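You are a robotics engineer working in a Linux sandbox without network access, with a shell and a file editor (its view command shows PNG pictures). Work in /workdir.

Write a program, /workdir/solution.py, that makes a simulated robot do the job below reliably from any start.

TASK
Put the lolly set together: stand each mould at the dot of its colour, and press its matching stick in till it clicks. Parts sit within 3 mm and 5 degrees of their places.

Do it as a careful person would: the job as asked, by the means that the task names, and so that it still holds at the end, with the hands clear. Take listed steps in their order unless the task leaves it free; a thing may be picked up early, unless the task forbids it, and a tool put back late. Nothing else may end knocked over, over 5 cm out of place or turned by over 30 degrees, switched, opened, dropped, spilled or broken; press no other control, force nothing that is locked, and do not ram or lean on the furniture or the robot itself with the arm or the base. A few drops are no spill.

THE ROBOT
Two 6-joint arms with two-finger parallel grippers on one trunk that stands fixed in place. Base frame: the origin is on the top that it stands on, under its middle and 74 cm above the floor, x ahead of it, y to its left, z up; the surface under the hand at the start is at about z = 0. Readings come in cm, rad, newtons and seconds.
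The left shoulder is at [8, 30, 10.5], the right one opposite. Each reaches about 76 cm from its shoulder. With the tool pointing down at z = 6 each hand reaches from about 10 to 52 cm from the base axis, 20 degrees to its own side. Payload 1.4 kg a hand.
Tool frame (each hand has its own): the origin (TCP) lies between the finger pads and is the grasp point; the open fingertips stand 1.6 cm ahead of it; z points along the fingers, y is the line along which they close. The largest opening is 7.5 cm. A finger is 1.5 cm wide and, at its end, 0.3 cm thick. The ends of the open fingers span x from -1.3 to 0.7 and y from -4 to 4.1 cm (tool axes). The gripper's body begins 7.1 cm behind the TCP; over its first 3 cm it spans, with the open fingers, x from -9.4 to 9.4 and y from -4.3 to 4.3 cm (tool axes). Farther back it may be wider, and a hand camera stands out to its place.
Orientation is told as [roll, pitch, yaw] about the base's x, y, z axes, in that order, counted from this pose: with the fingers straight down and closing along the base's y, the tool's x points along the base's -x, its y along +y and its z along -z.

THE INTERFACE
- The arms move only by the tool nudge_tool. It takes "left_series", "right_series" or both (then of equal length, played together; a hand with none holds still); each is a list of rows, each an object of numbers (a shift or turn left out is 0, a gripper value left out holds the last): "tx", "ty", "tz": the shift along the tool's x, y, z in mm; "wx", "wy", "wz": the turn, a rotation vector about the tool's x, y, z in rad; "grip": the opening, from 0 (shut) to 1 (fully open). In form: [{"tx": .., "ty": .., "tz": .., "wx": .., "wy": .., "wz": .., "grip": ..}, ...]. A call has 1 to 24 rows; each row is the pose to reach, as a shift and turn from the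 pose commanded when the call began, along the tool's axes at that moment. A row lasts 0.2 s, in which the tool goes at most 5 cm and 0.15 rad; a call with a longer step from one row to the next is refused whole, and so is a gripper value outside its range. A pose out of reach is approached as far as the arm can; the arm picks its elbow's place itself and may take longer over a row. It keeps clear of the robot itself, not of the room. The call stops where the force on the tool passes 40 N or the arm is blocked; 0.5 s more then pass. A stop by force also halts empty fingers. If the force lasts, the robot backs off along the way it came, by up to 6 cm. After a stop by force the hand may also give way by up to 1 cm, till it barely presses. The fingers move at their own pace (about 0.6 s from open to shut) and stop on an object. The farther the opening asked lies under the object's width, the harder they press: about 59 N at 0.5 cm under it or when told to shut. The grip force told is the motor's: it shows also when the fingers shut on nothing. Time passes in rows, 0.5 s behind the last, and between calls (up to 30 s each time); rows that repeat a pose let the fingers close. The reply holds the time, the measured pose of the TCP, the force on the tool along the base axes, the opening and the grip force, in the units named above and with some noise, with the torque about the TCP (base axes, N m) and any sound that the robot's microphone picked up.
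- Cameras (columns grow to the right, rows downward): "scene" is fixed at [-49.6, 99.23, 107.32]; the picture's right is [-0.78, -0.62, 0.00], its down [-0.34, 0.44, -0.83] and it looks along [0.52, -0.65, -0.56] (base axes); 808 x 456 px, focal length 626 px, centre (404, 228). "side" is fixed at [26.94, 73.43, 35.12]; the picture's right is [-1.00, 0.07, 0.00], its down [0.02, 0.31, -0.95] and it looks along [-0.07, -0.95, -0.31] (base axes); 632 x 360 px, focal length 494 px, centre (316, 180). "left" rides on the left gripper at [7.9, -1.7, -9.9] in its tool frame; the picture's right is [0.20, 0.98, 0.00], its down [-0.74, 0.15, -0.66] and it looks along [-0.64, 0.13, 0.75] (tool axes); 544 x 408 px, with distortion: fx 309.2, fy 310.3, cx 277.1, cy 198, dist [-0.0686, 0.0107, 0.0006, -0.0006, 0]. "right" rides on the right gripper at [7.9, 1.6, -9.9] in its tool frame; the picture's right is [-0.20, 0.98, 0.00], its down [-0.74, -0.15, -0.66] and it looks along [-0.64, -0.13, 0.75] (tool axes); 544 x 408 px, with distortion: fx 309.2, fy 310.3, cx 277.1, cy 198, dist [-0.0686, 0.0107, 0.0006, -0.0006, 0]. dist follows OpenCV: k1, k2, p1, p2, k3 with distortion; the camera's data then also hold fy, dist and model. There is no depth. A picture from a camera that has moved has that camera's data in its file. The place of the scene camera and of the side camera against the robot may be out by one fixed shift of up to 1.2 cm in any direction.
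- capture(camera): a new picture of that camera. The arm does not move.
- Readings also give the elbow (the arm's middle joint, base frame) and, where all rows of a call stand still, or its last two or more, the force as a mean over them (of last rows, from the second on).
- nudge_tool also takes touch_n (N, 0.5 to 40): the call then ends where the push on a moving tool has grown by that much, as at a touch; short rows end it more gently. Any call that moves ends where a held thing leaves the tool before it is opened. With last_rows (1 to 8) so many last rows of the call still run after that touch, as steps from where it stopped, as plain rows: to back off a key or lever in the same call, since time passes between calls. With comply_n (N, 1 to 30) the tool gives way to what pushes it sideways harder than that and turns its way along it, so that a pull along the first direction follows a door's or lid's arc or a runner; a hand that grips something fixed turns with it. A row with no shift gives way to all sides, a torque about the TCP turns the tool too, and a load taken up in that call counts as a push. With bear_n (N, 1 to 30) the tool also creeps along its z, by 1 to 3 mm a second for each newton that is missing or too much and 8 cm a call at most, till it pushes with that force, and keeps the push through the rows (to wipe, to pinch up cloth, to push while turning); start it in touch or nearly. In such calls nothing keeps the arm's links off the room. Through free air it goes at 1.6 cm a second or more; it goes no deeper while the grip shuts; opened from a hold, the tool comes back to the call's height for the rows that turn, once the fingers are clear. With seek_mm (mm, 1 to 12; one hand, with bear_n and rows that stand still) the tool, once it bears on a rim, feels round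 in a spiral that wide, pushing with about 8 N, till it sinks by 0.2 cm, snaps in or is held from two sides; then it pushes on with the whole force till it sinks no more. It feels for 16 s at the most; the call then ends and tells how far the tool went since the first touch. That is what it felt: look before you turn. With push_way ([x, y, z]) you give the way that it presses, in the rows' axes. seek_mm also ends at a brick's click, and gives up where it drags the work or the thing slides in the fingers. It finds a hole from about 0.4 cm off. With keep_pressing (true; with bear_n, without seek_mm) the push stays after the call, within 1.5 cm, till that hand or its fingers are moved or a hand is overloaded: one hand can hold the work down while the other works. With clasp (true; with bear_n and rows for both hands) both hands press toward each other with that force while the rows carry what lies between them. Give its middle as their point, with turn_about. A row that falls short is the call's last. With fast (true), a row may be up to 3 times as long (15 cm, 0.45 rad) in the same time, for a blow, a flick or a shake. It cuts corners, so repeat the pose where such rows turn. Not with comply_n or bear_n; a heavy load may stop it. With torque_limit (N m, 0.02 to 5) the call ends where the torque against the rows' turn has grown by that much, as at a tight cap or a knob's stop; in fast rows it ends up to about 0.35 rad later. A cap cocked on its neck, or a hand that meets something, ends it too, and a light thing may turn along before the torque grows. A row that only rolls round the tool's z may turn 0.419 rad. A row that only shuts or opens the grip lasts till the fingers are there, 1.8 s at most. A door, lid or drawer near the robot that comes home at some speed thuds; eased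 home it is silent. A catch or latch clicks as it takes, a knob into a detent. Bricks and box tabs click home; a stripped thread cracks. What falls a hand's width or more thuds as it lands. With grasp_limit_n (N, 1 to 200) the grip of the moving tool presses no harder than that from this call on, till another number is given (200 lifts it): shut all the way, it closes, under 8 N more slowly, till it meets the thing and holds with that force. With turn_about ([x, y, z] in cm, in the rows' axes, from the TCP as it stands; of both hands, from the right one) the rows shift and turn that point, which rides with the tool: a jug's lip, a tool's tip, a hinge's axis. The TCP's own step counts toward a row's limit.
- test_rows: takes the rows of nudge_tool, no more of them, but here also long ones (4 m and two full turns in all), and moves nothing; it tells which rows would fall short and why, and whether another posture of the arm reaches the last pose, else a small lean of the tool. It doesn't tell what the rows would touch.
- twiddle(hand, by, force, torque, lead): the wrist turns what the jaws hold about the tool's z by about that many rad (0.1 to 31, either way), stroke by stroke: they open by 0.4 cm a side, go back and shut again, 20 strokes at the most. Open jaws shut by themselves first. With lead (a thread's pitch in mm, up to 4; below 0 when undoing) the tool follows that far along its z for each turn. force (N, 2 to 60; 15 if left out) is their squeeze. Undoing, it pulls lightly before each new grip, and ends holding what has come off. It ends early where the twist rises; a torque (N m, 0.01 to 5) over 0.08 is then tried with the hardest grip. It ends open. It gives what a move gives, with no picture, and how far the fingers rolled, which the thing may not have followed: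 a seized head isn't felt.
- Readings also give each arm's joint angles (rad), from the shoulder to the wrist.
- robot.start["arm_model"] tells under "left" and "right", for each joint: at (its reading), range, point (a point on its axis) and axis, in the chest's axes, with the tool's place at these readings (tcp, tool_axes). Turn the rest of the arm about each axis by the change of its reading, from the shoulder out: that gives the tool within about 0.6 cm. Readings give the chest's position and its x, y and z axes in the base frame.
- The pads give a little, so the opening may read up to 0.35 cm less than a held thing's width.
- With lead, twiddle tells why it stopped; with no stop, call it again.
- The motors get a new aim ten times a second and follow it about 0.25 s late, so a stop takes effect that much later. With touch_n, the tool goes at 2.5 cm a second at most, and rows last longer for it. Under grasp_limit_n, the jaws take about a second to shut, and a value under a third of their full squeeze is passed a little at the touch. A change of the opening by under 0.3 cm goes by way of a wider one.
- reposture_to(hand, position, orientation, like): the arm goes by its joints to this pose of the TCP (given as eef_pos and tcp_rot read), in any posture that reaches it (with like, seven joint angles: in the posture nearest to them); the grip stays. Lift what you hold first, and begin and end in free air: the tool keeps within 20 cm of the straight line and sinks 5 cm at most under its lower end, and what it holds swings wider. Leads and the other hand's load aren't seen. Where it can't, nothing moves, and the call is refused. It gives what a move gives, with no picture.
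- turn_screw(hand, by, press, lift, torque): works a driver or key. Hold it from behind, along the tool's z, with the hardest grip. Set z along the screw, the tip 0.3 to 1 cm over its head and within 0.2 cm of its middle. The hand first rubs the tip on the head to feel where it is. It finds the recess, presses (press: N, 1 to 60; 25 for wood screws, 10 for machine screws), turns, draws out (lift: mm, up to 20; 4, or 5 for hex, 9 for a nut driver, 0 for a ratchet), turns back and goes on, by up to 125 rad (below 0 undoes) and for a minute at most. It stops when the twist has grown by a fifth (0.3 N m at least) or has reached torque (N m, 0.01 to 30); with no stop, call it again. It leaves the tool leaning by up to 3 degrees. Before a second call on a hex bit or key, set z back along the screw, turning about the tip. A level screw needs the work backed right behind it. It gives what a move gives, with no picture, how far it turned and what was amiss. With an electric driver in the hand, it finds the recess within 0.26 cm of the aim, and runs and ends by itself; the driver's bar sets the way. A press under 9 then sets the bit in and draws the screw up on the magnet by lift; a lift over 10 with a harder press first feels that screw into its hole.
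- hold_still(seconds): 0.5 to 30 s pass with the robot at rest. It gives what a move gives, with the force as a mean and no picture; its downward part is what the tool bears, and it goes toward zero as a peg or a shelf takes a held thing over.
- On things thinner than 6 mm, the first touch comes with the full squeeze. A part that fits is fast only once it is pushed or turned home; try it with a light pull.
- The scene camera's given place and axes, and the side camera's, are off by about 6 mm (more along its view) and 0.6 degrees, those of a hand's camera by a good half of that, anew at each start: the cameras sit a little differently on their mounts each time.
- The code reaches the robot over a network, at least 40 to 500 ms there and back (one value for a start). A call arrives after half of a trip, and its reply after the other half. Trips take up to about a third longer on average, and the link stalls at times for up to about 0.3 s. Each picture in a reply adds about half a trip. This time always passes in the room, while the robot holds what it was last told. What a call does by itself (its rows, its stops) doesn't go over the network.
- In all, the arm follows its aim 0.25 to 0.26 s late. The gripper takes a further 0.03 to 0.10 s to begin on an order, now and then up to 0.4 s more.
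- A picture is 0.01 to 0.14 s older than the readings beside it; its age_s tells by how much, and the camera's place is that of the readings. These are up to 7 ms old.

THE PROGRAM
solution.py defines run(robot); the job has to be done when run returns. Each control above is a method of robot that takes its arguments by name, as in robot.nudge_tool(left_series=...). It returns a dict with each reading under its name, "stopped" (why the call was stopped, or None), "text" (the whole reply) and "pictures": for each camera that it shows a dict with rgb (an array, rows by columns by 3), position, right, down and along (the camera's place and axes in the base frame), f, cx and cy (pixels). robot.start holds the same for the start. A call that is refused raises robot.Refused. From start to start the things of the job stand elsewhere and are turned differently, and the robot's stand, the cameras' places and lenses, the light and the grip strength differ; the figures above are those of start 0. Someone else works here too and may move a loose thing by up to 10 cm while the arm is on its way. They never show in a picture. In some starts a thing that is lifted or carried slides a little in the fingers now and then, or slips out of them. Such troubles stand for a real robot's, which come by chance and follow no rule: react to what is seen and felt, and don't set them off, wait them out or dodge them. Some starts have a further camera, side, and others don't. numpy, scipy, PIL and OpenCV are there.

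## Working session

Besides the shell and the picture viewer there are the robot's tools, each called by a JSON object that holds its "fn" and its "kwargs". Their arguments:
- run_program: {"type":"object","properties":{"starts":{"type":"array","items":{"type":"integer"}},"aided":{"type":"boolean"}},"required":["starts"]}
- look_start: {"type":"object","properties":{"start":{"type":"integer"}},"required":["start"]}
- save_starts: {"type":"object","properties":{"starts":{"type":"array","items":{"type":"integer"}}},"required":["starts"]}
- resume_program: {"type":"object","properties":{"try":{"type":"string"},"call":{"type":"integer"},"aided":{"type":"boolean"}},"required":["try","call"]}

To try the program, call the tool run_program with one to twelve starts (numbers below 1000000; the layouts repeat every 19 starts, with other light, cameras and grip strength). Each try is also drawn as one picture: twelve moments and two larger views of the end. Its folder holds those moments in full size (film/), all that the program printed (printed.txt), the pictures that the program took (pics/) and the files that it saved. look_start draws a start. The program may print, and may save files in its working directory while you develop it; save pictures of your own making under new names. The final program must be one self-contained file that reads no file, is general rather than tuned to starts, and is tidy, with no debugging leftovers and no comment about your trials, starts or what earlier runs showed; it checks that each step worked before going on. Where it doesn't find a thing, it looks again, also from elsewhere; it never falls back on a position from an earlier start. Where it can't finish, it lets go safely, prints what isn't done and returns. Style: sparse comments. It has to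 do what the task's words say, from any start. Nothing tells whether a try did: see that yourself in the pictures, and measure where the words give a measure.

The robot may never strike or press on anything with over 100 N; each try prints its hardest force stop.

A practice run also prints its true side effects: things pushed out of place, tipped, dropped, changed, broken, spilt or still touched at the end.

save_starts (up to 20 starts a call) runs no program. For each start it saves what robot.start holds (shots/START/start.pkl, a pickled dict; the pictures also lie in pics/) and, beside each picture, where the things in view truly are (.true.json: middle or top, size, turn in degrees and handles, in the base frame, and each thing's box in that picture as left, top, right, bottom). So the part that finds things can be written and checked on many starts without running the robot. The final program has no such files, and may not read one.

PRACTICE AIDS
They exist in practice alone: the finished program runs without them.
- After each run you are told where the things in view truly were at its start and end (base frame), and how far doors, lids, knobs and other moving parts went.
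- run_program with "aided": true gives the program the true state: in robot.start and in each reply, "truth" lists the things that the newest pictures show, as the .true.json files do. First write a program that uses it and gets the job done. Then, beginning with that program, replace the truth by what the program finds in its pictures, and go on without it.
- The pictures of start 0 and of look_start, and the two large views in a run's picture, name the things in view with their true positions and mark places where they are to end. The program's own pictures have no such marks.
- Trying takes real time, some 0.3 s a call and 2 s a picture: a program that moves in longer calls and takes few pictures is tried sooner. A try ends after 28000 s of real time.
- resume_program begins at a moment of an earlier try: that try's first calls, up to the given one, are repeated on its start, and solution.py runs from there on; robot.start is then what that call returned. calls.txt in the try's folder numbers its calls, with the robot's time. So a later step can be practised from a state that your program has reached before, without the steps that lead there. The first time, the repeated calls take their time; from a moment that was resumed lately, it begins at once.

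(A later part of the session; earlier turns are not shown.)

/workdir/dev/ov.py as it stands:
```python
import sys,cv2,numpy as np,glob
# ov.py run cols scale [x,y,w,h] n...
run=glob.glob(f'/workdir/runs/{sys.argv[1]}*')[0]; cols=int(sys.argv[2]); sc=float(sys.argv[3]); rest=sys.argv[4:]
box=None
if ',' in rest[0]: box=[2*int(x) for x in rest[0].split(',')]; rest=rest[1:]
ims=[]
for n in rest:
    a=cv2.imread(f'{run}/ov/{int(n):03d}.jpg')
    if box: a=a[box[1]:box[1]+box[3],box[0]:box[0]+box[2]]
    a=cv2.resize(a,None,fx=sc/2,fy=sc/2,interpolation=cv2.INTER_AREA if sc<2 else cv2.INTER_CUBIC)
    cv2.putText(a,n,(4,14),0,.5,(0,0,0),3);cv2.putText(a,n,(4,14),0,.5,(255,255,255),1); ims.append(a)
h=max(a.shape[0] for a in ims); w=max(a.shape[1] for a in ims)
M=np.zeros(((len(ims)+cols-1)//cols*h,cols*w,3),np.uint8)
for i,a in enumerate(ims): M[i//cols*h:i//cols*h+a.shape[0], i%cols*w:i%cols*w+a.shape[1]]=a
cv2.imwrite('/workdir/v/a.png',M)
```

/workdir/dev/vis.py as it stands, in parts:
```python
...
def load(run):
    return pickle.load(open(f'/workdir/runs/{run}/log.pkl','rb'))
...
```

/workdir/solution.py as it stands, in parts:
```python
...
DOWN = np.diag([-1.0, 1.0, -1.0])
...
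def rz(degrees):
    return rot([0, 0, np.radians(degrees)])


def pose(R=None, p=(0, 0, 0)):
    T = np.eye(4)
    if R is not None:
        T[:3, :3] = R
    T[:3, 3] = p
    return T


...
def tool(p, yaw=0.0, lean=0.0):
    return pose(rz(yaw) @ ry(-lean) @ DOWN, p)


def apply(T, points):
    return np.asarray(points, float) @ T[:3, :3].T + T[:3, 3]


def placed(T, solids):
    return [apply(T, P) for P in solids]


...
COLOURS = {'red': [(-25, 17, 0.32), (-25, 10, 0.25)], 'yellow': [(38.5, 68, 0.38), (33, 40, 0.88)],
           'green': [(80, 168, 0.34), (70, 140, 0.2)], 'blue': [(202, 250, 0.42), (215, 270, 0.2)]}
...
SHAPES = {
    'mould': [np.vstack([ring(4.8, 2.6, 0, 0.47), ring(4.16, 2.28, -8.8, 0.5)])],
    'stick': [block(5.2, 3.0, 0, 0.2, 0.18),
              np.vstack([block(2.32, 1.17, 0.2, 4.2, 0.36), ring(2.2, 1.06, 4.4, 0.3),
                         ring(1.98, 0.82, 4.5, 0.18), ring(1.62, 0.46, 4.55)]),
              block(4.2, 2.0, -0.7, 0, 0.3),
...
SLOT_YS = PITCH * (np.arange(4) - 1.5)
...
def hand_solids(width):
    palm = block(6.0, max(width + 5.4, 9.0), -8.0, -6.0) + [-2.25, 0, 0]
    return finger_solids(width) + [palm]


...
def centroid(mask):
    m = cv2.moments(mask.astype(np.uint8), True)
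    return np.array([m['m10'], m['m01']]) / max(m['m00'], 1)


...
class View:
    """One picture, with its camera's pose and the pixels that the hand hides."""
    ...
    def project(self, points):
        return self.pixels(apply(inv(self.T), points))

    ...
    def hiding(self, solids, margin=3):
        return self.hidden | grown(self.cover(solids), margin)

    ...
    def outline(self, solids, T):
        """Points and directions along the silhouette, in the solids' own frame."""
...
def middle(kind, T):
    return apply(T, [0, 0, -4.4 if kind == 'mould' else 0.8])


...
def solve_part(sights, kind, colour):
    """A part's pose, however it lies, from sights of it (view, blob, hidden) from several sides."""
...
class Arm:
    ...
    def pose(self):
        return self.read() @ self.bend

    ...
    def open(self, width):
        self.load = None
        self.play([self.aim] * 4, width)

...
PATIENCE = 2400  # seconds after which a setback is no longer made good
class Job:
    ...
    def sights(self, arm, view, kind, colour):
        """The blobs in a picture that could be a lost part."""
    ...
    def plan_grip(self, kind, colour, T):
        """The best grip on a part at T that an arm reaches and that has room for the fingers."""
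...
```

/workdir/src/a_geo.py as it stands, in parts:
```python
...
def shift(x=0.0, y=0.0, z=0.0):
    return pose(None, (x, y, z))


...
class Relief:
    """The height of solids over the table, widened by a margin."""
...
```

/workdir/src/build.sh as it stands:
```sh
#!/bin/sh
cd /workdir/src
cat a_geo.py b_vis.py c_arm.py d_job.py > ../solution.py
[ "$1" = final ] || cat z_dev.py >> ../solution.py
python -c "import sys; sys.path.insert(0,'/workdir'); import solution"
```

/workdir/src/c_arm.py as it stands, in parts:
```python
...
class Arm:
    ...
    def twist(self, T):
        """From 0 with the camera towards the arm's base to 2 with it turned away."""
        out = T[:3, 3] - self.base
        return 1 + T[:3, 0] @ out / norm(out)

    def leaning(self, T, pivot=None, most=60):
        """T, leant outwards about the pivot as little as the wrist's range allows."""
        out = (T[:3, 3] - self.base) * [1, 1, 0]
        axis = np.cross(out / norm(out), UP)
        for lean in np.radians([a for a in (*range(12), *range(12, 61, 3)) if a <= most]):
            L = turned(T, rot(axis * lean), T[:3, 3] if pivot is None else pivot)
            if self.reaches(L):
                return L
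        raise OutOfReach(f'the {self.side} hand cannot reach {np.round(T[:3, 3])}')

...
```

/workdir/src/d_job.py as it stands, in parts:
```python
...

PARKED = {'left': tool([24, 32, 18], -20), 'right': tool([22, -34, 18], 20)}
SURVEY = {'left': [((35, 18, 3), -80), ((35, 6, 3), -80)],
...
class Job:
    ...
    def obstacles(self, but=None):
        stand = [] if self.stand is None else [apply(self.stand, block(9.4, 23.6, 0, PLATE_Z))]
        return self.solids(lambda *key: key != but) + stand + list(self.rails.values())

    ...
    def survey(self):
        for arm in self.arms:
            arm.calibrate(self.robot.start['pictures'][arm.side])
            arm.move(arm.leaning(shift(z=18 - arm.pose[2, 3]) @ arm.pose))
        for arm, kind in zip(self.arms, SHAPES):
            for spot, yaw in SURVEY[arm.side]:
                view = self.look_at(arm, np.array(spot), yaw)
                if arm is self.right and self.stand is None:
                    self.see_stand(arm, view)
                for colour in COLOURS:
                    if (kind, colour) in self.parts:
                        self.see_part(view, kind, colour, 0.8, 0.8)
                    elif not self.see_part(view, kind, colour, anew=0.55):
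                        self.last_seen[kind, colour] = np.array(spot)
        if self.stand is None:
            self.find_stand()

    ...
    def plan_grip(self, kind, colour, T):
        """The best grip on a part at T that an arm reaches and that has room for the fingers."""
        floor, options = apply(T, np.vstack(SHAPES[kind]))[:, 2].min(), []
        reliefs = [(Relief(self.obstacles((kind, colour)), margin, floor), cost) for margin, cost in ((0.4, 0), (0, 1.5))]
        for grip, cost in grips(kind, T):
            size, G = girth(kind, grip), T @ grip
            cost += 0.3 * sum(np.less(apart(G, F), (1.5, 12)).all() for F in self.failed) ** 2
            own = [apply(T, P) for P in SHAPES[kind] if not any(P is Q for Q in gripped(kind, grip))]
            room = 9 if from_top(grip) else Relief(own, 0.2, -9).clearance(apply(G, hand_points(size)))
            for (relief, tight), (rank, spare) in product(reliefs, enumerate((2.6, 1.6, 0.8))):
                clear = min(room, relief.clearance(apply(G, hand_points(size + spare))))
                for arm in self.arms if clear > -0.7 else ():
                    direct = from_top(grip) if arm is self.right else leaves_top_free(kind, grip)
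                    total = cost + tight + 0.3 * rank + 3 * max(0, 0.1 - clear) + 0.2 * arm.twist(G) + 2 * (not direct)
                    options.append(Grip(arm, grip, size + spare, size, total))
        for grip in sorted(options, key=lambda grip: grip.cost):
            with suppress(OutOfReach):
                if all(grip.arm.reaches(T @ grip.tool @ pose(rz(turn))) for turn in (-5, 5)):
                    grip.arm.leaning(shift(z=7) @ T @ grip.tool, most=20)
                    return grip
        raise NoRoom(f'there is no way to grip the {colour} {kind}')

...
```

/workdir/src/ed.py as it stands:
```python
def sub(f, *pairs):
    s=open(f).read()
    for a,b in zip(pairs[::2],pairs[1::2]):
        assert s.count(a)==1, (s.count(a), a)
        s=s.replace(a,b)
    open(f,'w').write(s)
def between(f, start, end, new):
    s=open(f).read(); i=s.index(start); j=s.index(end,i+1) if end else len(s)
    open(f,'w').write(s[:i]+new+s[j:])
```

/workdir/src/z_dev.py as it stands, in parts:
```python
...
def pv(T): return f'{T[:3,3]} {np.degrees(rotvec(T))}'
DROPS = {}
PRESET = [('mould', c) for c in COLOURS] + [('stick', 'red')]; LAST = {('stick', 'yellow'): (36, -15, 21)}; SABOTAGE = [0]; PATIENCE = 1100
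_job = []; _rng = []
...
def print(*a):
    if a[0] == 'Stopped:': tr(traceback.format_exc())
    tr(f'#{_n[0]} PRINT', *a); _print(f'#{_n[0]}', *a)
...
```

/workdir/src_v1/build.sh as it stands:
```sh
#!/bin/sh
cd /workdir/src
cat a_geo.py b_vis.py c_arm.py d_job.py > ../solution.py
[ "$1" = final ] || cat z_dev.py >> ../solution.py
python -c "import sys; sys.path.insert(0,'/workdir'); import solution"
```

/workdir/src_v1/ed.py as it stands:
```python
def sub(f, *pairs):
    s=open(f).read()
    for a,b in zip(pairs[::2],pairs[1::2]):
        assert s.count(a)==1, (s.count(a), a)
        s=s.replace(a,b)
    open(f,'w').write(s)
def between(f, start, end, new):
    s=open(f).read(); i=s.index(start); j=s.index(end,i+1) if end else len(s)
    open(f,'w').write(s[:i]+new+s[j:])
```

```bash
cd /workdir; awk -v a=14 -v b=122 '{n=$1; sub("#","",n); n+=0} (n>=a && n<=b)' runs/029_start78/trace.txt | grep -v " stand \|find \(red\|green\|blue\)" | cut -c1-175 | awk 'NR<95'
```

```text
  #14 find yellow stick: none
#14 t=769.3 == find_stand []
  #15 r n=23 at [ 29.28 -17.41  17.79] off [ 0.23  0.08 -0.21] [ 0.04  0.   -0.37] F [1.5 0.2 0.1] w 7.5 
#16 t=775.4 == fit ['stick', 'yellow']
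#16 t=775.4 == search ['stick', 'yellow']
  #17 r n=9 at [ 36.   -14.68  17.96] off [-0.15  0.03 -0.04] [ 0.06 -0.37  0.47] F [-1.9 -1.8 -1.8] w 7.5 
  #18 SEATED False stick 0.17 [ 0.01 -0.08  0.32] [-5.78 -3.47  4.86] as stick 0.17 0.00
  #19 r n=7 at [ 36.03 -15.04  17.87] off [ 0.12  0.04 -0.13] [ 0.19 -0.09 -0.48] F [2.9 1.4 1.2] w 7.5 
  #20 find yellow mould 0.04 mid [ 39.41 -14.44   3.44] zaxis [0.09 0.   1.  ] xhead 5.4 ([36.3, -3.9, 2.2], -82.0)
#20 t=781.8 == study ['right', 'stick', 'yellow']
  #21 r n=11 at [31.85 -6.62 17.81] off [ 0.21 -0.05 -0.19] [-0.05 -0.01  0.04] F [ 0.6 -0.1  0.6] w 7.5 
  #22 find yellow mould 0.04 mid [ 37.1 -15.2   4.3] zaxis [0.04 0.02 1.  ] xhead 5.2 ([36.3, -3.9, 2.2], -82.0)
  #23 r n=19 at [32.78 -8.21 17.89] off [ 0.23  0.   -0.11] [ 0.04 -0.31 -0.4 ] F [1.6 1.  1.2] w 7.5 
  #24 find yellow mould: none
  #25 r n=11 at [31.34 -7.85 18.  ] off [-0.08 -0.06 -0.  ] [-0.07 -0.11  0.29] F [-2.4 -1.7 -1.5] w 7.5 
  #26 find yellow mould 0.03 mid [ 36.29 -14.09   2.87] zaxis [-0.02 -0.02  1.  ] xhead 5.0 ([36.3, -3.9, 2.2], -82.0)
  #26 find yellow stick 0.19 mid [35.02 -3.65  3.76] zaxis [-0.97 -0.22  0.01] xhead -76.9 ([32.1, -16.8, 2.1], 56.0)
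#26 t=794.9 == study ['right', 'stick', 'yellow']
  #27 r n=13 at [ 31.46 -17.79  17.76] off [ 0.06  0.2  -0.24] [-0.06  0.04  0.41] F [-0.2  0.6  0.9] w 7.5 
  #28 find yellow mould 0.04 mid [ 40.05 -14.17   4.4 ] zaxis [0.07 0.01 1.  ] xhead 0.4 ([36.3, -3.9, 2.2], -82.0)
  #29 r n=19 at [ 32.39 -21.05  17.77] off [ 0.21  0.   -0.23] [-0.12  0.11 -0.51] F [ 0.4 -0.2  0.5] w 7.5 
  #30 find yellow mould 0.01 mid [ 35.06 -14.05   4.6 ] zaxis [ 0.02 -0.05  1.  ] xhead -5.6 ([36.3, -3.9, 2.2], -82.0)
  #31 r n=11 at [ 30.76 -19.73  17.87] off [-0.02 -0.02 -0.13] [0.03 0.02 0.4 ] F [-2.6 -0.9 -1.2] w 7.5 
  #32 find yellow mould 0.02 mid [ 37.12 -14.32   1.95] zaxis [-0.01 -0.07  1.  ] xhead -8.9 ([36.3, -3.9, 2.2], -82.0)
  #32 find yellow stick 0.86 mid [ 33.21 -17.81   2.16] zaxis [ 0.63 -0.77 -0.09] xhead 38.1 ([32.1, -16.8, 2.1], 56.0)
#32 t=812.3 == grasp ['stick', 'yellow']
  #32 PLAN 0.2 left at [ 0.    0.5  -3.45] z [-0.   -0.94  0.35] y [1. 0. 0.] open 3.8
#32 t=812.3 == park ['right']
  #33 r n=11 at [ 22.31 -33.95  17.99] off [ 0.31  0.05 -0.01] [-0.01 -0.17 -0.22] F [ 0.2 -0.3  1. ] w 7.5 
  #35 l n=35 at [ 29.34 -15.46  10.06] off [0.17 0.2  0.21] [ 0.01 -0.11  0.03] F [ 0.1 -1.8  0.6] w 3.82 
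  #36 find yellow stick 0.75 mid [ 33.12 -17.48   2.31] zaxis [ 0.64 -0.76 -0.08] xhead 39.1 ([32.1, -16.8, 2.1], 56.0)
  #36 PLAN 0.2 left at [-0.    0.5  -3.44] z [-0.   -0.94  0.34] y [1. 0. 0.] open 3.8
  #37 TEXT None ['left hand out of reach, approached as far as the arm can: row 1 (row 1: the arm would meet the other arm; short by 0.4 cm and 0.017 rad)', 'the left forearm 
  #37 l n=4 at [ 29.4  -15.54   9.43] off [-0.36 -0.72  2.88] [-2.58 -2.39 -0.75] F [ 0.2 -1.3  0.3] w 3.82 
  #38 TEXT None ['left hand out of reach, approached as far as the arm can: row 1 (row 1: the arm would meet the other arm; short by 1.0 cm and 0.017 rad)']
  #38 l n=4 at [ 29.47 -15.67   9.37] off [-0.29 -0.85  2.82] [-2.81 -2.56 -0.63] F [ 0.3 -1.6 -0.1] w 3.82 
  #39 find yellow stick 0.73 mid [ 33.25 -17.37   2.28] zaxis [ 0.65 -0.76 -0.08] xhead 39.4 ([32.1, -16.8, 2.1], 56.0)
  #40 TEXT None ['left hand out of reach, approached as far as the arm can: row 1 (row 1: the arm would meet the other arm; short by 1.3 cm and 0.017 rad)']
  #40 l n=6 at [ 29.46 -15.66   9.36] off [-0.99 -1.41  6.24] [-4.65 -3.45 -0.95] F [ 0.7 -1.4  0.3] w 3.82 
#40 PRINT Trying again: the left hand did not arrive
#40 t=834.6 == regroup []
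  #41 l n=4 at [ 27.9  -14.88  12.36] off [-0.04  0.19 -0.65] [ 1.04  0.86 -0.11] F [ 1.2  0.3 -0.2] w 3.82 
  #42 l n=3 at [ 27.87 -14.72  15.53] off [-0.03  0.16 -0.33] [0.83 0.82 0.08] F [-0.9  0.7 -0.3] w 3.82 
  #43 l n=4 at [ 27.89 -14.69  15.72] off [-0.01  0.19 -0.14] [0.47 0.63 0.05] F [ 0.1  1.9 -1.7] w 7.49 
#43 t=839.7 == grasp ['stick', 'yellow']
  #43 PLAN 0.5 left at [ 0.    0.5  -3.44] z [-0.   -0.94  0.34] y [ 1. -0.  0.] open 3.8
#43 t=839.7 == park ['right']
  #44 l n=5 at [ 28.99 -14.87  10.35] off [-0.29  0.34  0.4 ] [0.41 0.11 0.05] F [-1.7  3.6 -0.7] w 3.8 
  #45 find yellow stick 0.77 mid [ 33.2  -17.38   2.22] zaxis [ 0.65 -0.76 -0.08] xhead 39.3 ([32.1, -16.8, 2.1], 56.0)
  #45 PLAN 0.5 left at [ 0.    0.5  -3.44] z [-0.   -0.94  0.34] y [1. 0. 0.] open 3.8
  #46 TEXT None ['left hand out of reach, approached as far as the arm can: row 1 (row 1: the arm would meet the other arm; short by 0.4 cm and 0.017 rad)']
  #46 l n=4 at [ 29.16 -14.95   9.29] off [-0.66 -0.21  2.81] [-3.21 -1.84  0.36] F [ 1.5 -3.9  1.4] w 3.8 
  #47 TEXT None ['left hand out of reach, approached as far as the arm can: row 1 (row 1: the arm would meet the other arm; short by 0.9 cm and 0.017 rad)']
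  #47 l n=4 at [ 29.16 -14.94   9.26] off [-0.66 -0.2   2.78] [-3.21 -1.84  0.36] F [-0.3 -1.3  0.5] w 3.8 
  #48 find yellow stick 0.78 mid [ 33.23 -17.4    2.29] zaxis [ 0.65 -0.76 -0.08] xhead 39.4 ([32.1, -16.8, 2.1], 56.0)
  #49 TEXT None ['left hand out of reach, approached as far as the arm can: row 1 (row 1: the arm would meet the other arm; short by 1.2 cm and 0.017 rad)']
  #49 l n=6 at [ 29.17 -14.94   9.25] off [-1.26 -0.66  6.13] [-4.02 -2.09  0.27] F [-1.2 -0.2  0.6] w 3.8 
#49 PRINT Trying again: the left hand did not arrive
#49 t=847.0 == regroup []
  #50 l n=4 at [ 28.14 -14.25  12.46] off [ 0.42  0.16 -0.48] [ 0.74  0.57 -0.08] F [1.4 0.3 0.2] w 3.8 
  #51 l n=4 at [ 28.28 -14.21  15.33] off [ 0.14  0.04 -0.63] [0.64 0.76 0.1 ] F [ 0.1  1.1 -0.6] w 3.8 
  #52 l n=4 at [ 28.29 -14.11  14.98] off [ 0.15  0.14 -0.98] [ 0.96  0.81 -0.17] F [ 1.1 -1.  -0.4] w 7.51 
#52 t=852.4 == grasp ['stick', 'yellow']
  #52 PLAN 0.6 left at [-0.    0.5  -3.44] z [-0.   -0.82  0.57] y [ 1. -0.  0.] open 3.8
#52 t=852.4 == park ['right']
  #53 l n=5 at [ 29.42 -15.18   8.92] off [ 0.17  0.07 -1.04] [0.92 1.4  0.25] F [ 2.  -2.7  1.1] w 3.79 
  #54 find yellow stick 0.68 mid [ 33.09 -17.56   2.3 ] zaxis [ 0.65 -0.76 -0.09] xhead 39.3 ([32.1, -16.8, 2.1], 56.0)
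  #54 PLAN 0.6 left at [ 0.    0.5  -3.44] z [-0.   -0.82  0.57] y [ 1. -0. -0.] open 3.8
  #55 l n=4 at [ 29.53 -14.84   5.84] off [-0.17  0.08 -0.72] [ 0.9   1.03 -0.27] F [ 1.  -3.7  0.4] w 3.79 
  #56 l n=2 at [ 29.72 -14.85   6.33] off [-0.15  0.16 -0.95] [ 1.28  1.26 -0.2 ] F [ 1.3 -2.6 -0.5] w 3.79 
  #57 l n=2 at [ 29.76 -14.92   6.51] off [-0.09  0.16 -0.95] [ 1.25  1.29 -0.28] F [ 0.6 -2.1  0.5] w 3.79 
  #58 find yellow stick 0.67 mid [ 33.55 -17.7    2.09] zaxis [ 0.64 -0.76 -0.07] xhead 39.1 ([32.1, -16.8, 2.1], 56.0)
  #59 l n=5 at [ 30.7  -14.54   3.16] off [-0.07  0.01  0.31] [-0.15  0.14  0.02] F [ 1.7 -3.4  0.4] w 3.79 
  #60 l n=2 at [ 30.72 -14.5    3.06] off [-0.12  0.07  0.51] [ 0.03  0.2  -0.22] F [-0.3  2.3  0.8] w 3.79 
  #61 l n=2 at [ 30.77 -14.53   2.83] off [-0.12  0.09  0.49] [ 0.31  0.31 -0.47] F [-1.   1.6  0.9] w 3.79 
  #62 find yellow stick 0.51 mid [ 34.03 -17.61   2.13] zaxis [ 0.69 -0.72 -0.05] xhead 43.1 ([32.1, -16.8, 2.1], 56.0)
  #63 l n=5 at [ 30.78 -14.6    2.64] off [-0.11  0.02  0.3 ] [-0.13  0.15 -0.52] F [-0.6 -0.1  0.9] w 1.18 
  #64 l n=7 at [ 27.92 -14.75   2.8 ] off [ 0.2   0.06 -0.64] [ 0.68  0.87 -0.46] F [ 0.9 -3.  -0.1] w 1.18 
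  #65 l n=3 at [ 27.58 -14.41   3.98] off [ 0.06  0.46 -1.3 ] [ 1.86  1.24 -0.51] F [ 0.3 -0.2 -1.7] w 1.18 
  #66 l n=4 at [ 27.68 -14.92   6.47] off [ 0.03  0.34 -1.07] [ 1.55  1.2  -0.37] F [ 0.7  0.2 -1.1] w 1.18 
  #67 l n=4 at [ 27.73 -14.89   8.81] off [ 0.04  0.26 -1.23] [ 1.47  1.21 -0.17] F [ 0.1 -0.4 -2. ] w 1.18 
  #68 load 0.90 px 2547 tool in part [-0.03  0.44 -3.68] lean 56.0
#68 t=874.9 == hand_over []
#68 t=874.9 == park ['right']
  #69 l n=17 at [24.16  2.28 15.21] off [ 0.19  0.01 -0.04] [1.   1.16 0.09] F [ 1.3 -1.7  0.2] w 1.18 
  #70 load 0.72 px 2547 tool in part [-0.03  0.44 -3.68] lean 56.0
  #71 r n=21 at [ 19.85 -10.16  22.98] off [ 0.23 -0.06 -0.14] [-0.31 -0.15 -0.08] F [1.  0.1 1.2] w 4.79 
  #73 r n=5 at [22.02 -6.11 21.01] off [0.04 0.02 0.18] [ 0.   -0.34  0.08] F [ 1.  -0.9  0.4] w 4.79 
  #74 r n=2 at [21.93 -6.15 20.71] off [-0.01 -0.    0.05] [-0.26 -0.32  0.11] F [ 0.6 -1.1  1.1] w 4.79 
  #76 r n=5 at [23.97 -2.61 18.92] off [0.01 0.01 0.19] [ 0.   -0.37  0.24] F [ 0.9 -1.5  1.6] w 4.79 
  #77 r n=2 at [23.97 -2.64 18.54] off [ 0.01 -0.01  0.01] [ 0.04 -0.11  0.05] F [ 0.4 -0.6  1.3] w 4.79 
  #78 r n=2 at [23.99 -2.65 18.53] off [ 0.04 -0.04 -0.19] [ 0.08  0.15 -0.13] F [-0.6  0.  -0.3] w 4.79 
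  #79 r n=2 at [23.99 -2.64 18.51] off [ 0.07 -0.05 -0.4 ] [-0.07  0.11 -0.28] F [ 0.5 -1.2 -0.2] w 4.79 
  #81 r n=2 at [23.83 -2.57 18.58] off [-0.02 -0.03 -0.55] [-0.36  0.11 -0.15] F [ 0.2 -1.2  0.6] w 4.79 
```

```bash
cd /workdir; grep -m1 "#37 TEXT" runs/029_start78/trace.txt | cut -c150-400; cd src; python - <<'E'
from ed import *
sub('z_dev.py', "PRESET = [('mould', c) for c in COLOURS] + [('stick', 'red')]; LAST = {('stick', 'yellow'): (36, -15, 21)}; SABOTAGE = [0]; PATIENCE = 1100", "PRESET = []; LAST = {}; SABOTAGE = [0]")
E
./build.sh final; cd ..; cat > dev/t78.py <<'E'
import sys,pickle; sys.path.insert(0,'/workdir')
from solution import *
np.set_printoptions(precision=2,suppress=True)
run='runs/028_start78'
moves,st=pickle.load(open(run+'/moves.pkl','rb'))
base=pickle.load(open('shots/0/start.pkl','rb'))
class R: start=base; Refused=ValueError
j=Job(R); a=j.right
j.stand=pose(rz(5),[39,-16.9,0]); j.slots=dict(zip(COLOURS,SLOT_YS[::-1])); j.fitted={('mould',c) for c in COLOURS}|{('stick','red')}
def view(n):
    T=[m for m in moves if m[0]=='right' and m[7]<n][-1][2]
    a.readings['right_eef_pos']=T[:3,3]; a.readings['right_tcp_rot']=Rotation.from_matrix(T[:3,:3]@DOWN).as_euler('xyz')
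    pic=dict(base['pictures']['right'],rgb=cv2.resize(cv2.medianBlur(cv2.imread(f'{run}/ov/{n}.jpg'),5),None,fx=.5,fy=.5,interpolation=cv2.INTER_AREA)[...,::-1])
    v=View(pic,np.ones(3)); v.T=a.pose@a.mount; v.hidden=v.hiding(placed(a.pose,hand_solids(7.5)),2); return v
out=[]
for ns in ((435,437,439),(441,443,445),(461,463,465)):
    found=[]; spot=np.array([37,-14.7,10.])
    for n in ns:
        v=view(n); s=j.sights(a,v,'stick','yellow')
        found+=sorted(s,key=lambda s:norm(centroid(s[1])-v.project(spot))/s[1].sum()**.5)[:1]
    T,sc=solve_part(found,'stick','yellow'); print(ns,round(sc,2),middle('stick',T),T[:3,2],T[:3,0])
    for v,b,h in found:
        im=v.image.clip(0,255).astype(np.uint8)[...,::-1].copy(); im[h]//=2
        for u in v.project(apply(T,v.outline(SHAPES['stick'],T)[0])): cv2.circle(im,(int(u[0]),int(u[1])),1,(255,0,0),-1)
        out.append(im[:230,120:440])
    j.parts['stick','yellow']=T
    try: g=j.plan_grip('stick','yellow',T); print(g.arm.side,g.tool[:3,3],g.cost)
    except Setback as e: print(e)
    del j.parts['stick','yellow']
cv2.imwrite('v/a.png',np.vstack([np.hstack(out[i:i+3]) for i in (0,3,6)]))
E
python dev/t78.py
```

```text
 rad)', 'the left forearm leant on something, up to 4 N']
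(435, 437, 439) 0.75 [ 37.33 -13.49  11.05] [0.51 0.75 0.42] [-0.86  0.4   0.33]
right [ 0.    1.06 -3.87] 3.9746608575479696
(441, 443, 445) 0.63 [ 37.42 -13.51  10.92] [0.53 0.75 0.4 ] [-0.85  0.42  0.33]
right [ 0.    1.1  -3.89] 5.398302556983245
(461, 463, 465) 0.82 [ 37.32 -13.52  10.98] [0.52 0.75 0.41] [-0.85  0.4   0.35]
right [0.   0.45 2.82] 5.389455207710874
```

View /workdir/v/a.png

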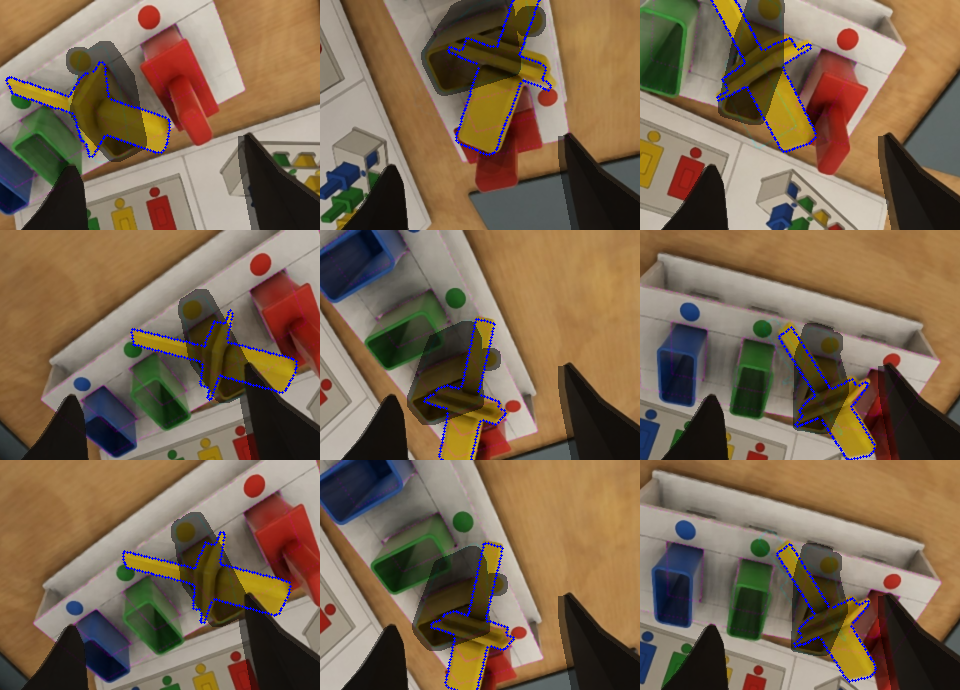

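```bash
cd /workdir; grep -l "leant" runs/*/trace.txt; grep -h "leant" runs/02[0-9]*/trace.txt | sed 's/.*\(the [a-z]* [a-z ]*leant[^]]*\).*/\1/' | sort | uniq -c; awk -v a=32 -v b=36 '{n=$1; sub("#","",n); n+=0} (n>=a && n<=b)' runs/029_start78/trace.txt | grep TEXT | cut -c1-300; python - <<'E'
import pickle,numpy as np
np.set_printoptions(precision=2,suppress=True)
mv=pickle.load(open('runs/029_start78/moves.pkl','rb'))[0]
for m in mv:
    if m[7] in (33,35,37,53,59): print(m[7],m[0],m[2][:3,3],'z',m[2][:3,2],'x',m[2][:3,0],np.array(m[3]))
E
python dev/ov.py 029_start78 3 0.7 36 39 54
```

```text
runs/029_start78/trace.txt
      1 the left forearm leant on something, up to 4 N'
33 right [ 22.31 -33.95  17.99] z [ 0.11 -0.03 -0.99] x [-0.93 -0.34 -0.1 ] [-0.1  -0.33  0.    1.87  1.49  1.59 -0.45]
35 left [ 29.34 -15.46  10.06] z [ 0.38 -0.15 -0.91] x [-0.53  0.77 -0.35] [1.18 1.04 0.   0.37 1.43 1.87 0.21]
37 left [ 29.4  -15.54   9.43] z [ 0.38 -0.15 -0.91] x [-0.54  0.77 -0.34] [1.18 1.07 0.   0.33 1.45 1.87 0.21]
53 left [ 29.42 -15.18   8.92] z [ 0.44 -0.25 -0.86] x [-0.48  0.74 -0.46] [1.18 0.73 0.   1.02 0.96 1.89 0.17]
59 left [ 30.7  -14.54   3.16] z [ 0.47 -0.28 -0.84] x [-0.45  0.74 -0.5 ] [1.16 0.69 0.   1.32 0.64 1.89 0.13]
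```

View /workdir/v/a.png

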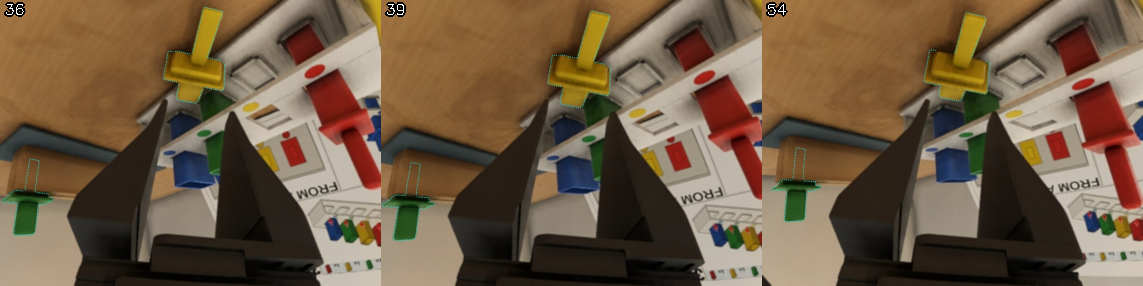

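```bash
cd /workdir/src; python - <<'E'
from ed import *
sub('d_job.py', "'right': tool([22, -34, 18], 20)}", "'right': tool([20, -42, 18])}",
"""                    total = cost + tight + 0.3 * rank + 3 * max(0, 0.1 - clear) + 0.2 * arm.twist(G) + 2 * (not direct)
""", """                    total = cost + tight + 0.3 * rank + 3 * max(0, 0.1 - clear) + arm.strain(G) + 2 * (not direct)
""",
"""                    for arm in self.arms:
                        G_start = shift(*start) @ G
                        yield gain + cost + lean / 40 + 0.2 * arm.twist(G_start), arm, G_start, opening, length * ahead
""", """                    G = shift(*start) @ G
                    for arm in self.arms:
                        yield gain + cost + lean / 40 + arm.strain(G), arm, G, opening, length * ahead
""",
"""        reliefs = [(Relief(self.obstacles((kind, colour)), margin, floor), cost) for margin, cost in ((0.4, 0), (0, 1.5))]
""", """        around = self.obstacles((kind, colour))
        reliefs = [(Relief(around, 0.4, floor), 0), (Relief(around, 0, floor), 1.5)]
""")
sub('c_arm.py', """    def leaning(self, T, pivot=None, most=60):
""", """    def strain(self, T):
        return 0.2 * self.twist(T) + max(0, norm((T[:3, 3] - self.base)[:2]) - 44) / 3

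    def leaning(self, T, pivot=None, most=60):
""")
sub('z_dev.py', "DROPS = {}", "DROPS = dict(mould=2, stick=3)", "SABOTAGE = [0]\n", "SABOTAGE = [0]; PATIENCE = 1400\n")
E
./build.sh; cd ..; python dev/mock.py 3 16 | cut -c1-190
```

```text
#0 mould red ['left z-6.6 lean15 open7.4 g4.8', 'meet tip55 z17'] 0.4 84
#0 mould yellow ['left z-6.6 lean15 open7.4 g4.8', 'meet tip55 z17'] 0.3 84
#0 mould green ['left z-6.6 lean15 open7.4 g4.8', 'meet tip55 z17'] 0.4 87
#0 mould blue ['left z-6.6 lean15 open7.4 g4.8', 'meet tip55 z17'] 0.4 86
#0 stick red ['right z2.9 lean15 open3.8 g1.2'] 0.1 28
#0 stick yellow ['right z2.9 lean15 open3.8 g1.2'] 0.1 35
#0 stick green ['right z2.9 lean15 open3.8 g1.2'] 0.1 26
#0 stick blue ['right z2.9 lean15 open3.8 g1.2'] 0.1 32
#0 mould [ 18. -35.] 108 0 ['right z-6.6 lean30 open7.4 g4.8', 'laid [20.  -0.   1.7] head-30 tilt90', 'left z-6.6 lean15 open7.4 g4.8', 'meet tip55 z17']
#0 stick [ 18. -19.] -8 90 ['right z-3.6 lean15 open2.9 g0.3', 'laid [20.    0.    2.66] head-60 tilt109', 'left z-4.5 lean15 open2.9 g0.3', 'meet tip55 z17']
#0 mould [24. -1.] 71 0 ['left z-6.6 lean15 open7.4 g4.8', 'meet tip55 z17']
#0 stick [15. 26.] -73 0 ['left z-3.5 lean15 open3.8 g1.2', 'laid [20.   -0.    1.93] head-120 tilt88', 'left z-3.5 lean15 open3.8 g1.2', 'meet tip55 z17']
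#0 mould [44. -6.] -10 0 ['left z-7.6 lean30 open7.4 g4.8', 'meet tip55 z17']
#0 stick [16.  4.] -45 90 ['left z-4.6 lean15 open2.9 g0.3', 'meet tip55 z17']
#0 mould [42. -0.] 66 0 ['left z-7.6 lean15 open7.4 g4.8', 'meet tip55 z17']
#0 stick [29.  8.] 136 90 ['left z-4.6 lean15 open2.9 g0.3', 'meet tip55 z17']
#0 mould [ 43. -22.] -7 90 ['right z-7.6 lean15 open3.4 g2.6', 'laid [20.   0.   2.8] head-60 tilt90', 'left z-6.6 lean15 open5.2 g2.6', 'meet tip55 z17']
#0 stick [21.  7.] 91 0 ['left z-3.5 lean15 open3.8 g1.2', 'meet tip55 z17']
#0 mould [ 45. -38.] 126 90 ['right z-2.5 lean0 open5.2 g2.6', 'laid [20.   0.   2.8] head-60 tilt90', 'left z-6.6 lean15 open5.2 g2.6', 'meet tip55 z17']
#0 stick [47. -3.] 38 0 ['left z-4.5 lean15 open3.8 g1.2', 'meet tip55 z17']
#0 mould [41. 11.] -161 0 ['left z-6.6 lean15 open7.4 g4.8', 'laid [20.   0.   1.7] head-135 tilt90', 'right z-6.6 lean15 open7.4 g4.8', 'laid [20.   0.   1.7] head-60 tilt90', 'left z-6.6 l
#0 stick [ 18. -39.] -103 0 ['right z-4.5 lean30 open3.8 g1.2', 'laid [20.    0.    1.73] head-60 tilt103', 'left z-3.5 lean15 open3.8 g1.2', 'meet tip55 z17']
#0 mould [ 19. -30.] -3 0 ['right z-6.6 lean15 open7.4 g4.8', 'laid [20.   0.   1.7] head-60 tilt90', 'left z-6.6 lean15 open7.4 g4.8', 'meet tip55 z17']
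#0 stick [47.  4.] -103 0 ['left z2.3 lean30 open4.9 g2.3', 'laid [20.    0.    1.93] head-135 tilt88', 'left z-4.5 lean15 open3.8 g1.2', 'meet tip55 z17']
```

{"fn": "run_program", "kwargs": {"starts": [84,85,86,87,88,90], "aided": true}}

```text
start 84: the program ran to its end; ended at 745 s after 517 calls; force stops 0; side effects: none; picture: runs/030_start84/film.png
truly, at the start (base frame, cm): lolly stand middle [32.9, -13.4, 3.2], turned -87.0 degrees; red lolly mould middle [39.2, 8.8, 2.0], turned -93.0 degrees; yellow lolly mould middle [29.9, 21.7, 2.0], turned -93.0 degrees; green lolly mould middle [29.3, 9.3, 2.0], turned -93.0 degrees; blue lolly mould middle [39.9, 21.2, 2.0], turned -93.0 degrees; red lolly stick middle [34.0, -45.0, 7.0], turned -77.0 degrees; yellow lolly stick middle [46.1, -42.2, 7.0], turned -77.0 degrees; green lolly stick middle [28.0, -46.4, 7.0], turned -77.0 degrees; blue lolly stick middle [40.1, -43.6, 7.0], turned -77.0 degrees; mould board middle [34.6, 15.2, 0.4], turned -93.0 degrees; stick board middle [37.1, -44.3, 3.4], turned -77.0 degrees; wooden tray middle [40.0, 62.2, 1.3], turned -90.0 degrees; folded green t-shirt middle [11.6, 60.8, 3.0], turned -89.0 degrees; folded green t-shirt middle [12.1, 61.3, 1.0], turned -91.0 degrees
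truly, at the end (base frame, cm): lolly stand middle [32.9, -13.4, 3.2], turned -87.0 degrees; red lolly mould middle [32.5, -5.5, 5.3], turned -87.0 degrees; yellow lolly mould middle [32.7, -10.7, 5.3], turned -87.0 degrees; green lolly mould middle [33.0, -15.9, 5.3], turned -87.0 degrees; blue lolly mould middle [33.3, -21.1, 5.3], turned -87.0 degrees; red lolly stick middle [32.5, -5.5, 9.2], turned -87.0 degrees; yellow lolly stick middle [32.8, -10.7, 9.3], turned -88.0 degrees; green lolly stick middle [32.9, -15.9, 9.2], turned -87.0 degrees; blue lolly stick middle [33.3, -21.1, 9.2], turned -87.0 degrees; stick board middle [37.1, -44.3, 3.4], turned -77.0 degrees; mould board middle [34.6, 15.2, 0.4], turned -93.0 degrees; folded green t-shirt middle [11.6, 60.8, 3.0], turned -89.0 degrees; folded green t-shirt middle [12.1, 61.3, 1.0], turned -91.0 degrees; wooden tray middle [40.0, 62.2, 1.3], turned -90.0 degrees
#122 INJECT ('mould', 'yellow') right [ 33. -11.  10.]
#123 Trying again: the right arm was stopped: injected
#128 INJECT ('mould', 'yellow') right [ 33. -11.  18.]
#129 Trying again: a part has slipped out of the right hand
#134 Trying again: the yellow mould is not where it was
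#515 The lolly set is together.
#515 calls 515 cpu 42

start 85: the program ran to its end; ended at 1025 s after 612 calls; force stops 0; side effects: none; picture: runs/030_start85/film.png
truly, at the start (base frame, cm): lolly stand middle [37.4, -20.2, 3.2], turned -125.0 degrees; red lolly mould middle [42.7, 8.3, 2.0], turned -93.0 degrees; yellow lolly mould middle [33.3, 21.2, 2.0], turned -93.0 degrees; green lolly mould middle [32.7, 8.8, 2.0], turned -93.0 degrees; blue lolly mould middle [43.3, 20.7, 2.0], turned -93.0 degrees; red lolly stick middle [34.4, -47.9, 7.0], turned -105.0 degrees; yellow lolly stick middle [46.4, -51.0, 7.0], turned -105.0 degrees; green lolly stick middle [28.4, -46.3, 7.0], turned -105.0 degrees; blue lolly stick middle [40.4, -49.5, 7.0], turned -105.0 degrees; mould board middle [38.0, 14.8, 0.4], turned -93.0 degrees; stick board middle [37.4, -48.7, 3.4], turned -105.0 degrees; wooden tray middle [40.0, 62.2, 1.3], turned -90.0 degrees; folded green t-shirt middle [11.6, 60.8, 3.0], turned -89.0 degrees; folded green t-shirt middle [12.1, 61.3, 1.0], turned -91.0 degrees
truly, at the end (base frame, cm): lolly stand middle [37.5, -20.2, 3.2], turned -125.0 degrees; red lolly mould middle [41.8, -13.8, 5.3], turned -125.0 degrees; yellow lolly mould middle [38.9, -18.2, 5.3], turned -125.0 degrees; green lolly mould middle [35.9, -22.3, 5.3], turned -125.0 degrees; blue lolly mould middle [33.1, -26.6, 5.3], turned -125.0 degrees; red lolly stick middle [41.9, -13.8, 9.2], turned -125.0 degrees; yellow lolly stick middle [39.9, -17.5, 10.2], turned -124.0 degrees; green lolly stick middle [36.0, -22.3, 9.2], turned -125.0 degrees; blue lolly stick middle [33.0, -26.6, 9.2], turned -125.0 degrees; stick board middle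 [37.4, -48.7, 3.4], turned -105.0 degrees; mould board middle [38.0, 14.8, 0.4], turned -93.0 degrees; folded green t-shirt middle [11.6, 60.8, 3.0], turned -89.0 degrees; folded green t-shirt middle [12.1, 61.3, 1.0], turned -91.0 degrees; wooden tray middle [40.0, 62.2, 1.3], turned -90.0 degrees
#172 INJECT ('mould', 'green') right [ 36. -22.  16.]
#173 Trying again: a part has slipped out of the right hand
#198 INJECT ('mould', 'green') right [ 36. -22.  16.]
#199 Trying again: a part has slipped out of the right hand
#358 INJECT ('stick', 'yellow') right [ 39. -18.  20.]
#359 Trying again: a part has slipped out of the right hand
#370 Trying again: there is no way to grip the yellow stick
#380 Trying again: there is no way to grip the yellow stick
#390 Trying again: there is no way to grip the yellow stick
#400 Trying again: there is no way to grip the yellow stick
#410 Trying again: there is no way to grip the yellow stick
#420 Trying again: there is no way to grip the yellow stick
#430 Trying again: there is no way to grip the yellow stick
#442 INJECT ('stick', 'green') right [ 29. -46.  15.]
#443 Trying again: a part has slipped out of the right hand
#536 Trying again: there is no way to grip the yellow stick
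#547 Trying again: there is no way to grip the yellow stick
#557 Trying again: there is no way to grip the yellow stick
#567 Trying again: there is no way to grip the yellow stick
#577 Trying again: there is no way to grip the yellow stick
#587 Trying again: there is no way to grip the yellow stick
#597 Trying again: there is no way to grip the yellow stick
#607 Trying again: there is no way to grip the yellow stick
#608 Not in place: yellow stick
#608 calls 608 cpu 134

start 86: the program ran to its end; ended at 780 s after 574 calls; force stops 0; side effects: none; picture: runs/030_start86/film.png
truly, at the start (base frame, cm): lolly stand middle [36.9, -19.4, 3.2], turned -70.0 degrees; red lolly mould middle [42.0, 8.9, 2.0], turned -91.0 degrees; yellow lolly mould middle [32.3, 21.6, 2.0], turned -91.0 degrees; green lolly mould middle [32.0, 9.2, 2.0], turned -91.0 degrees; blue lolly mould middle [42.3, 21.3, 2.0], turned -91.0 degrees; red lolly stick middle [33.7, -45.6, 7.0], turned -81.0 degrees; yellow lolly stick middle [45.9, -43.6, 7.0], turned -81.0 degrees; green lolly stick middle [27.5, -46.5, 7.0], turned -81.0 degrees; blue lolly stick middle [39.8, -44.6, 7.0], turned -81.0 degrees; mould board middle [37.1, 15.3, 0.4], turned -91.0 degrees; stick board middle [36.7, -45.1, 3.4], turned -81.0 degrees; wooden tray middle [40.0, 62.2, 1.3], turned -90.0 degrees
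truly, at the end (base frame, cm): lolly stand middle [36.9, -19.4, 3.2], turned -70.0 degrees; red lolly mould middle [34.3, -12.0, 5.3], turned -71.0 degrees; yellow lolly mould middle [36.0, -17.0, 5.3], turned -71.0 degrees; green lolly mould middle [37.9, -21.8, 5.3], turned -70.0 degrees; blue lolly mould middle [39.5, -26.8, 5.3], turned -70.0 degrees; red lolly stick middle [34.4, -12.0, 9.2], turned -71.0 degrees; yellow lolly stick middle [36.1, -16.9, 9.2], turned 109.0 degrees; green lolly stick middle [37.8, -21.8, 9.3], turned -71.0 degrees; blue lolly stick middle [39.5, -26.8, 9.2], turned -70.0 degrees; stick board middle [36.7, -45.1, 3.4], turned -81.0 degrees; mould board middle [37.1, 15.3, 0.4], turned -91.0 degrees; wooden tray middle [40.0, 62.2, 1.3], turned -90.0 degrees
#298 INJECT ('stick', 'yellow') right [ 38. -27.  22.]
#299 Trying again: a part has slipped out of the right hand
#354 INJECT ('stick', 'yellow') left [18.  1.  7.]
#355 Trying again: a part has slipped out of the left hand
#401 INJECT ('stick', 'yellow') right [ 28. -18.  22.]
#402 Trying again: a part has slipped out of the right hand
#571 The lolly set is together.
#571 calls 571 cpu 54

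start 87: the program ran to its end; ended at 834 s after 570 calls; force stops 0; side effects: none; picture: runs/030_start87/film.png
truly, at the start (base frame, cm): lolly stand middle [34.2, -16.4, 3.2], turned -90.0 degrees; red lolly mould middle [42.9, 8.4, 2.0], turned -91.0 degrees; yellow lolly mould middle [33.2, 21.0, 2.0], turned -91.0 degrees; green lolly mould middle [32.9, 8.6, 2.0], turned -91.0 degrees; blue lolly mould middle [43.2, 20.8, 2.0], turned -91.0 degrees; red lolly stick middle [34.1, -46.3, 7.0], turned -61.0 degrees; yellow lolly stick middle [44.9, -40.3, 7.0], turned -61.0 degrees; green lolly stick middle [28.7, -49.3, 7.0], turned -61.0 degrees; blue lolly stick middle [39.5, -43.3, 7.0], turned -61.0 degrees; mould board middle [38.0, 14.7, 0.4], turned -91.0 degrees; stick board middle [36.8, -44.8, 3.4], turned -61.0 degrees; wooden tray middle [40.0, 62.2, 1.3], turned -90.0 degrees; folded green t-shirt middle [11.6, 60.8, 3.0], turned -89.0 degrees
truly, at the end (base frame, cm): lolly stand middle [34.3, -16.3, 3.2], turned -90.0 degrees; red lolly mould middle [34.2, -8.5, 5.3], turned -90.0 degrees; yellow lolly mould middle [34.2, -13.7, 5.3], turned -90.0 degrees; green lolly mould middle [34.2, -18.9, 5.3], turned -90.0 degrees; blue lolly mould middle [34.2, -24.1, 5.3], turned -90.0 degrees; red lolly stick middle [34.2, -8.5, 9.2], turned -90.0 degrees; yellow lolly stick middle [34.2, -13.7, 9.2], turned -91.0 degrees; green lolly stick middle [34.2, -18.9, 9.2], turned -90.0 degrees; blue lolly stick middle [34.2, -24.1, 9.2], turned -91.0 degrees; stick board middle [36.8, -44.8, 3.4], turned -61.0 degrees; mould board middle [38.0, 14.7, 0.4], turned -91.0 degrees; folded green t-shirt middle [11.6, 60.8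, 3.0], turned -89.0 degrees; wooden tray middle [40.0, 62.2, 1.3], turned -90.0 degrees
#84 INJECT ('mould', 'yellow') left [33. 23.  7.]
#85 Trying again: a part has slipped out of the left hand
#127 INJECT ('mould', 'yellow') right [ 26. -16.  23.]
#128 Trying again: a part has slipped out of the right hand
#184 Trying again: the yellow mould is not seen for the handover
#204 Trying again: the right hand missed the yellow mould
#568 The lolly set is together.
#568 calls 568 cpu 49

start 88: the program ran to its end; ended at 750 s after 613 calls; force stops 0; side effects: none; picture: runs/030_start88/film.png
truly, at the start (base frame, cm): lolly stand middle [38.7, -14.6, 3.2], turned -84.0 degrees; red lolly mould middle [42.9, 8.2, 2.0], turned -92.0 degrees; yellow lolly mould middle [33.4, 21.0, 2.0], turned -92.0 degrees; green lolly mould middle [32.9, 8.6, 2.0], turned -92.0 degrees; blue lolly mould middle [43.3, 20.6, 2.0], turned -92.0 degrees; red lolly stick middle [33.5, -47.3, 7.0], turned -97.0 degrees; yellow lolly stick middle [45.8, -48.9, 7.0], turned -97.0 degrees; green lolly stick middle [27.4, -46.6, 7.0], turned -97.0 degrees; blue lolly stick middle [39.7, -48.1, 7.0], turned -97.0 degrees; mould board middle [38.1, 14.6, 0.4], turned -92.0 degrees; stick board middle [36.6, -47.7, 3.4], turned -97.0 degrees; wooden tray middle [40.0, 62.2, 1.3], turned -90.0 degrees; folded green t-shirt middle [11.6, 60.8, 3.0], turned -89.0 degrees
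truly, at the end (base frame, cm): lolly stand middle [38.7, -14.6, 3.2], turned -84.0 degrees; red lolly mould middle [38.0, -6.8, 5.3], turned -84.0 degrees; yellow lolly mould middle [38.4, -12.0, 5.3], turned -85.0 degrees; green lolly mould middle [39.0, -17.1, 5.3], turned -84.0 degrees; blue lolly mould middle [39.5, -22.3, 5.3], turned -84.0 degrees; red lolly stick middle [38.0, -6.8, 9.2], turned -84.0 degrees; yellow lolly stick middle [38.5, -12.0, 9.2], turned -85.0 degrees; green lolly stick middle [39.0, -17.1, 9.2], turned 95.0 degrees; blue lolly stick middle [39.4, -22.3, 9.2], turned -85.0 degrees; stick board middle [36.6, -47.7, 3.4], turned -97.0 degrees; mould board middle [38.1, 14.6, 0.4], turned -92.0 degrees; folded green t-shirt middle [11.6, 60.8, 3.0], turned -89.0 degrees; wooden tray middle [40.0, 62.2, 1.3], turned -90.0 degrees
#364 INJECT ('stick', 'green') right [ 33. -19.  22.]
#365 Trying again: a part has slipped out of the right hand
#459 INJECT ('stick', 'green') right [ 39. -17.  13.]
#460 Trying again: the right arm was stopped: injected
#482 INJECT ('stick', 'green') right [ 39. -18.  12.]
#483 Trying again: the right arm was stopped: injected
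#512 Trying again: the green stick is not home
#542 Trying again: the green stick is not home
#610 The lolly set is together.
#610 calls 610 cpu 48

start 90: the program ran to its end; ended at 704 s after 475 calls; force stops 0; side effects: none; picture: runs/030_start90/film.png
truly, at the start (base frame, cm): lolly stand middle [38.5, -19.4, 3.2], turned -79.0 degrees; red lolly mould middle [40.0, 8.8, 2.0], turned -91.0 degrees; yellow lolly mould middle [30.1, 21.4, 2.0], turned -91.0 degrees; green lolly mould middle [30.0, 9.0, 2.0], turned -91.0 degrees; blue lolly mould middle [40.1, 21.2, 2.0], turned -91.0 degrees; red lolly stick middle [35.5, -48.8, 7.0], turned -84.0 degrees; yellow lolly stick middle [47.9, -47.5, 7.0], turned -84.0 degrees; green lolly stick middle [29.4, -49.4, 7.0], turned -84.0 degrees; blue lolly stick middle [41.7, -48.1, 7.0], turned -84.0 degrees; mould board middle [35.1, 15.1, 0.4], turned -91.0 degrees; stick board middle [38.6, -48.5, 3.4], turned -84.0 degrees; wooden tray middle [40.0, 62.2, 1.3], turned -90.0 degrees; folded green t-shirt middle [11.6, 60.8, 3.0], turned -89.0 degrees; folded green t-shirt middle [12.1, 61.3, 1.0], turned -91.0 degrees
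truly, at the end (base frame, cm): lolly stand middle [38.5, -19.4, 3.2], turned -79.0 degrees; red lolly mould middle [37.1, -11.7, 5.3], turned -79.0 degrees; yellow lolly mould middle [38.1, -16.8, 5.3], turned -79.0 degrees; green lolly mould middle [39.0, -21.9, 5.3], turned -79.0 degrees; blue lolly mould middle [40.1, -27.0, 5.3], turned -79.0 degrees; red lolly stick middle [37.1, -11.7, 9.2], turned -79.0 degrees; yellow lolly stick middle [38.1, -16.8, 9.2], turned -80.0 degrees; green lolly stick middle [38.9, -21.9, 9.2], turned -80.0 degrees; blue lolly stick middle [40.0, -27.0, 9.2], turned -79.0 degrees; stick board middle [38.6, -48.5, 3.4], turned -84.0 degrees; mould board middle [35.1, 15.1, 0.4], turned -91.0 degrees; folded green t-shirt middle [11.6, 60.8, 3.0], turned -89.0 degrees; folded green t-shirt middle [12.1, 61.3, 1.0], turned -91.0 degrees; wooden tray middle [40.0, 62.2, 1.3], turned -90.0 degrees
#25 INJECT ('mould', 'red') left [40. 11.  9.]
#26 Trying again: a part has slipped out of the left hand
#107 INJECT ('mould', 'yellow') left [29. 12. 11.]
#108 Trying again: a part has slipped out of the left hand
#473 The lolly set is together.
#473 calls 473 cpu 43
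```

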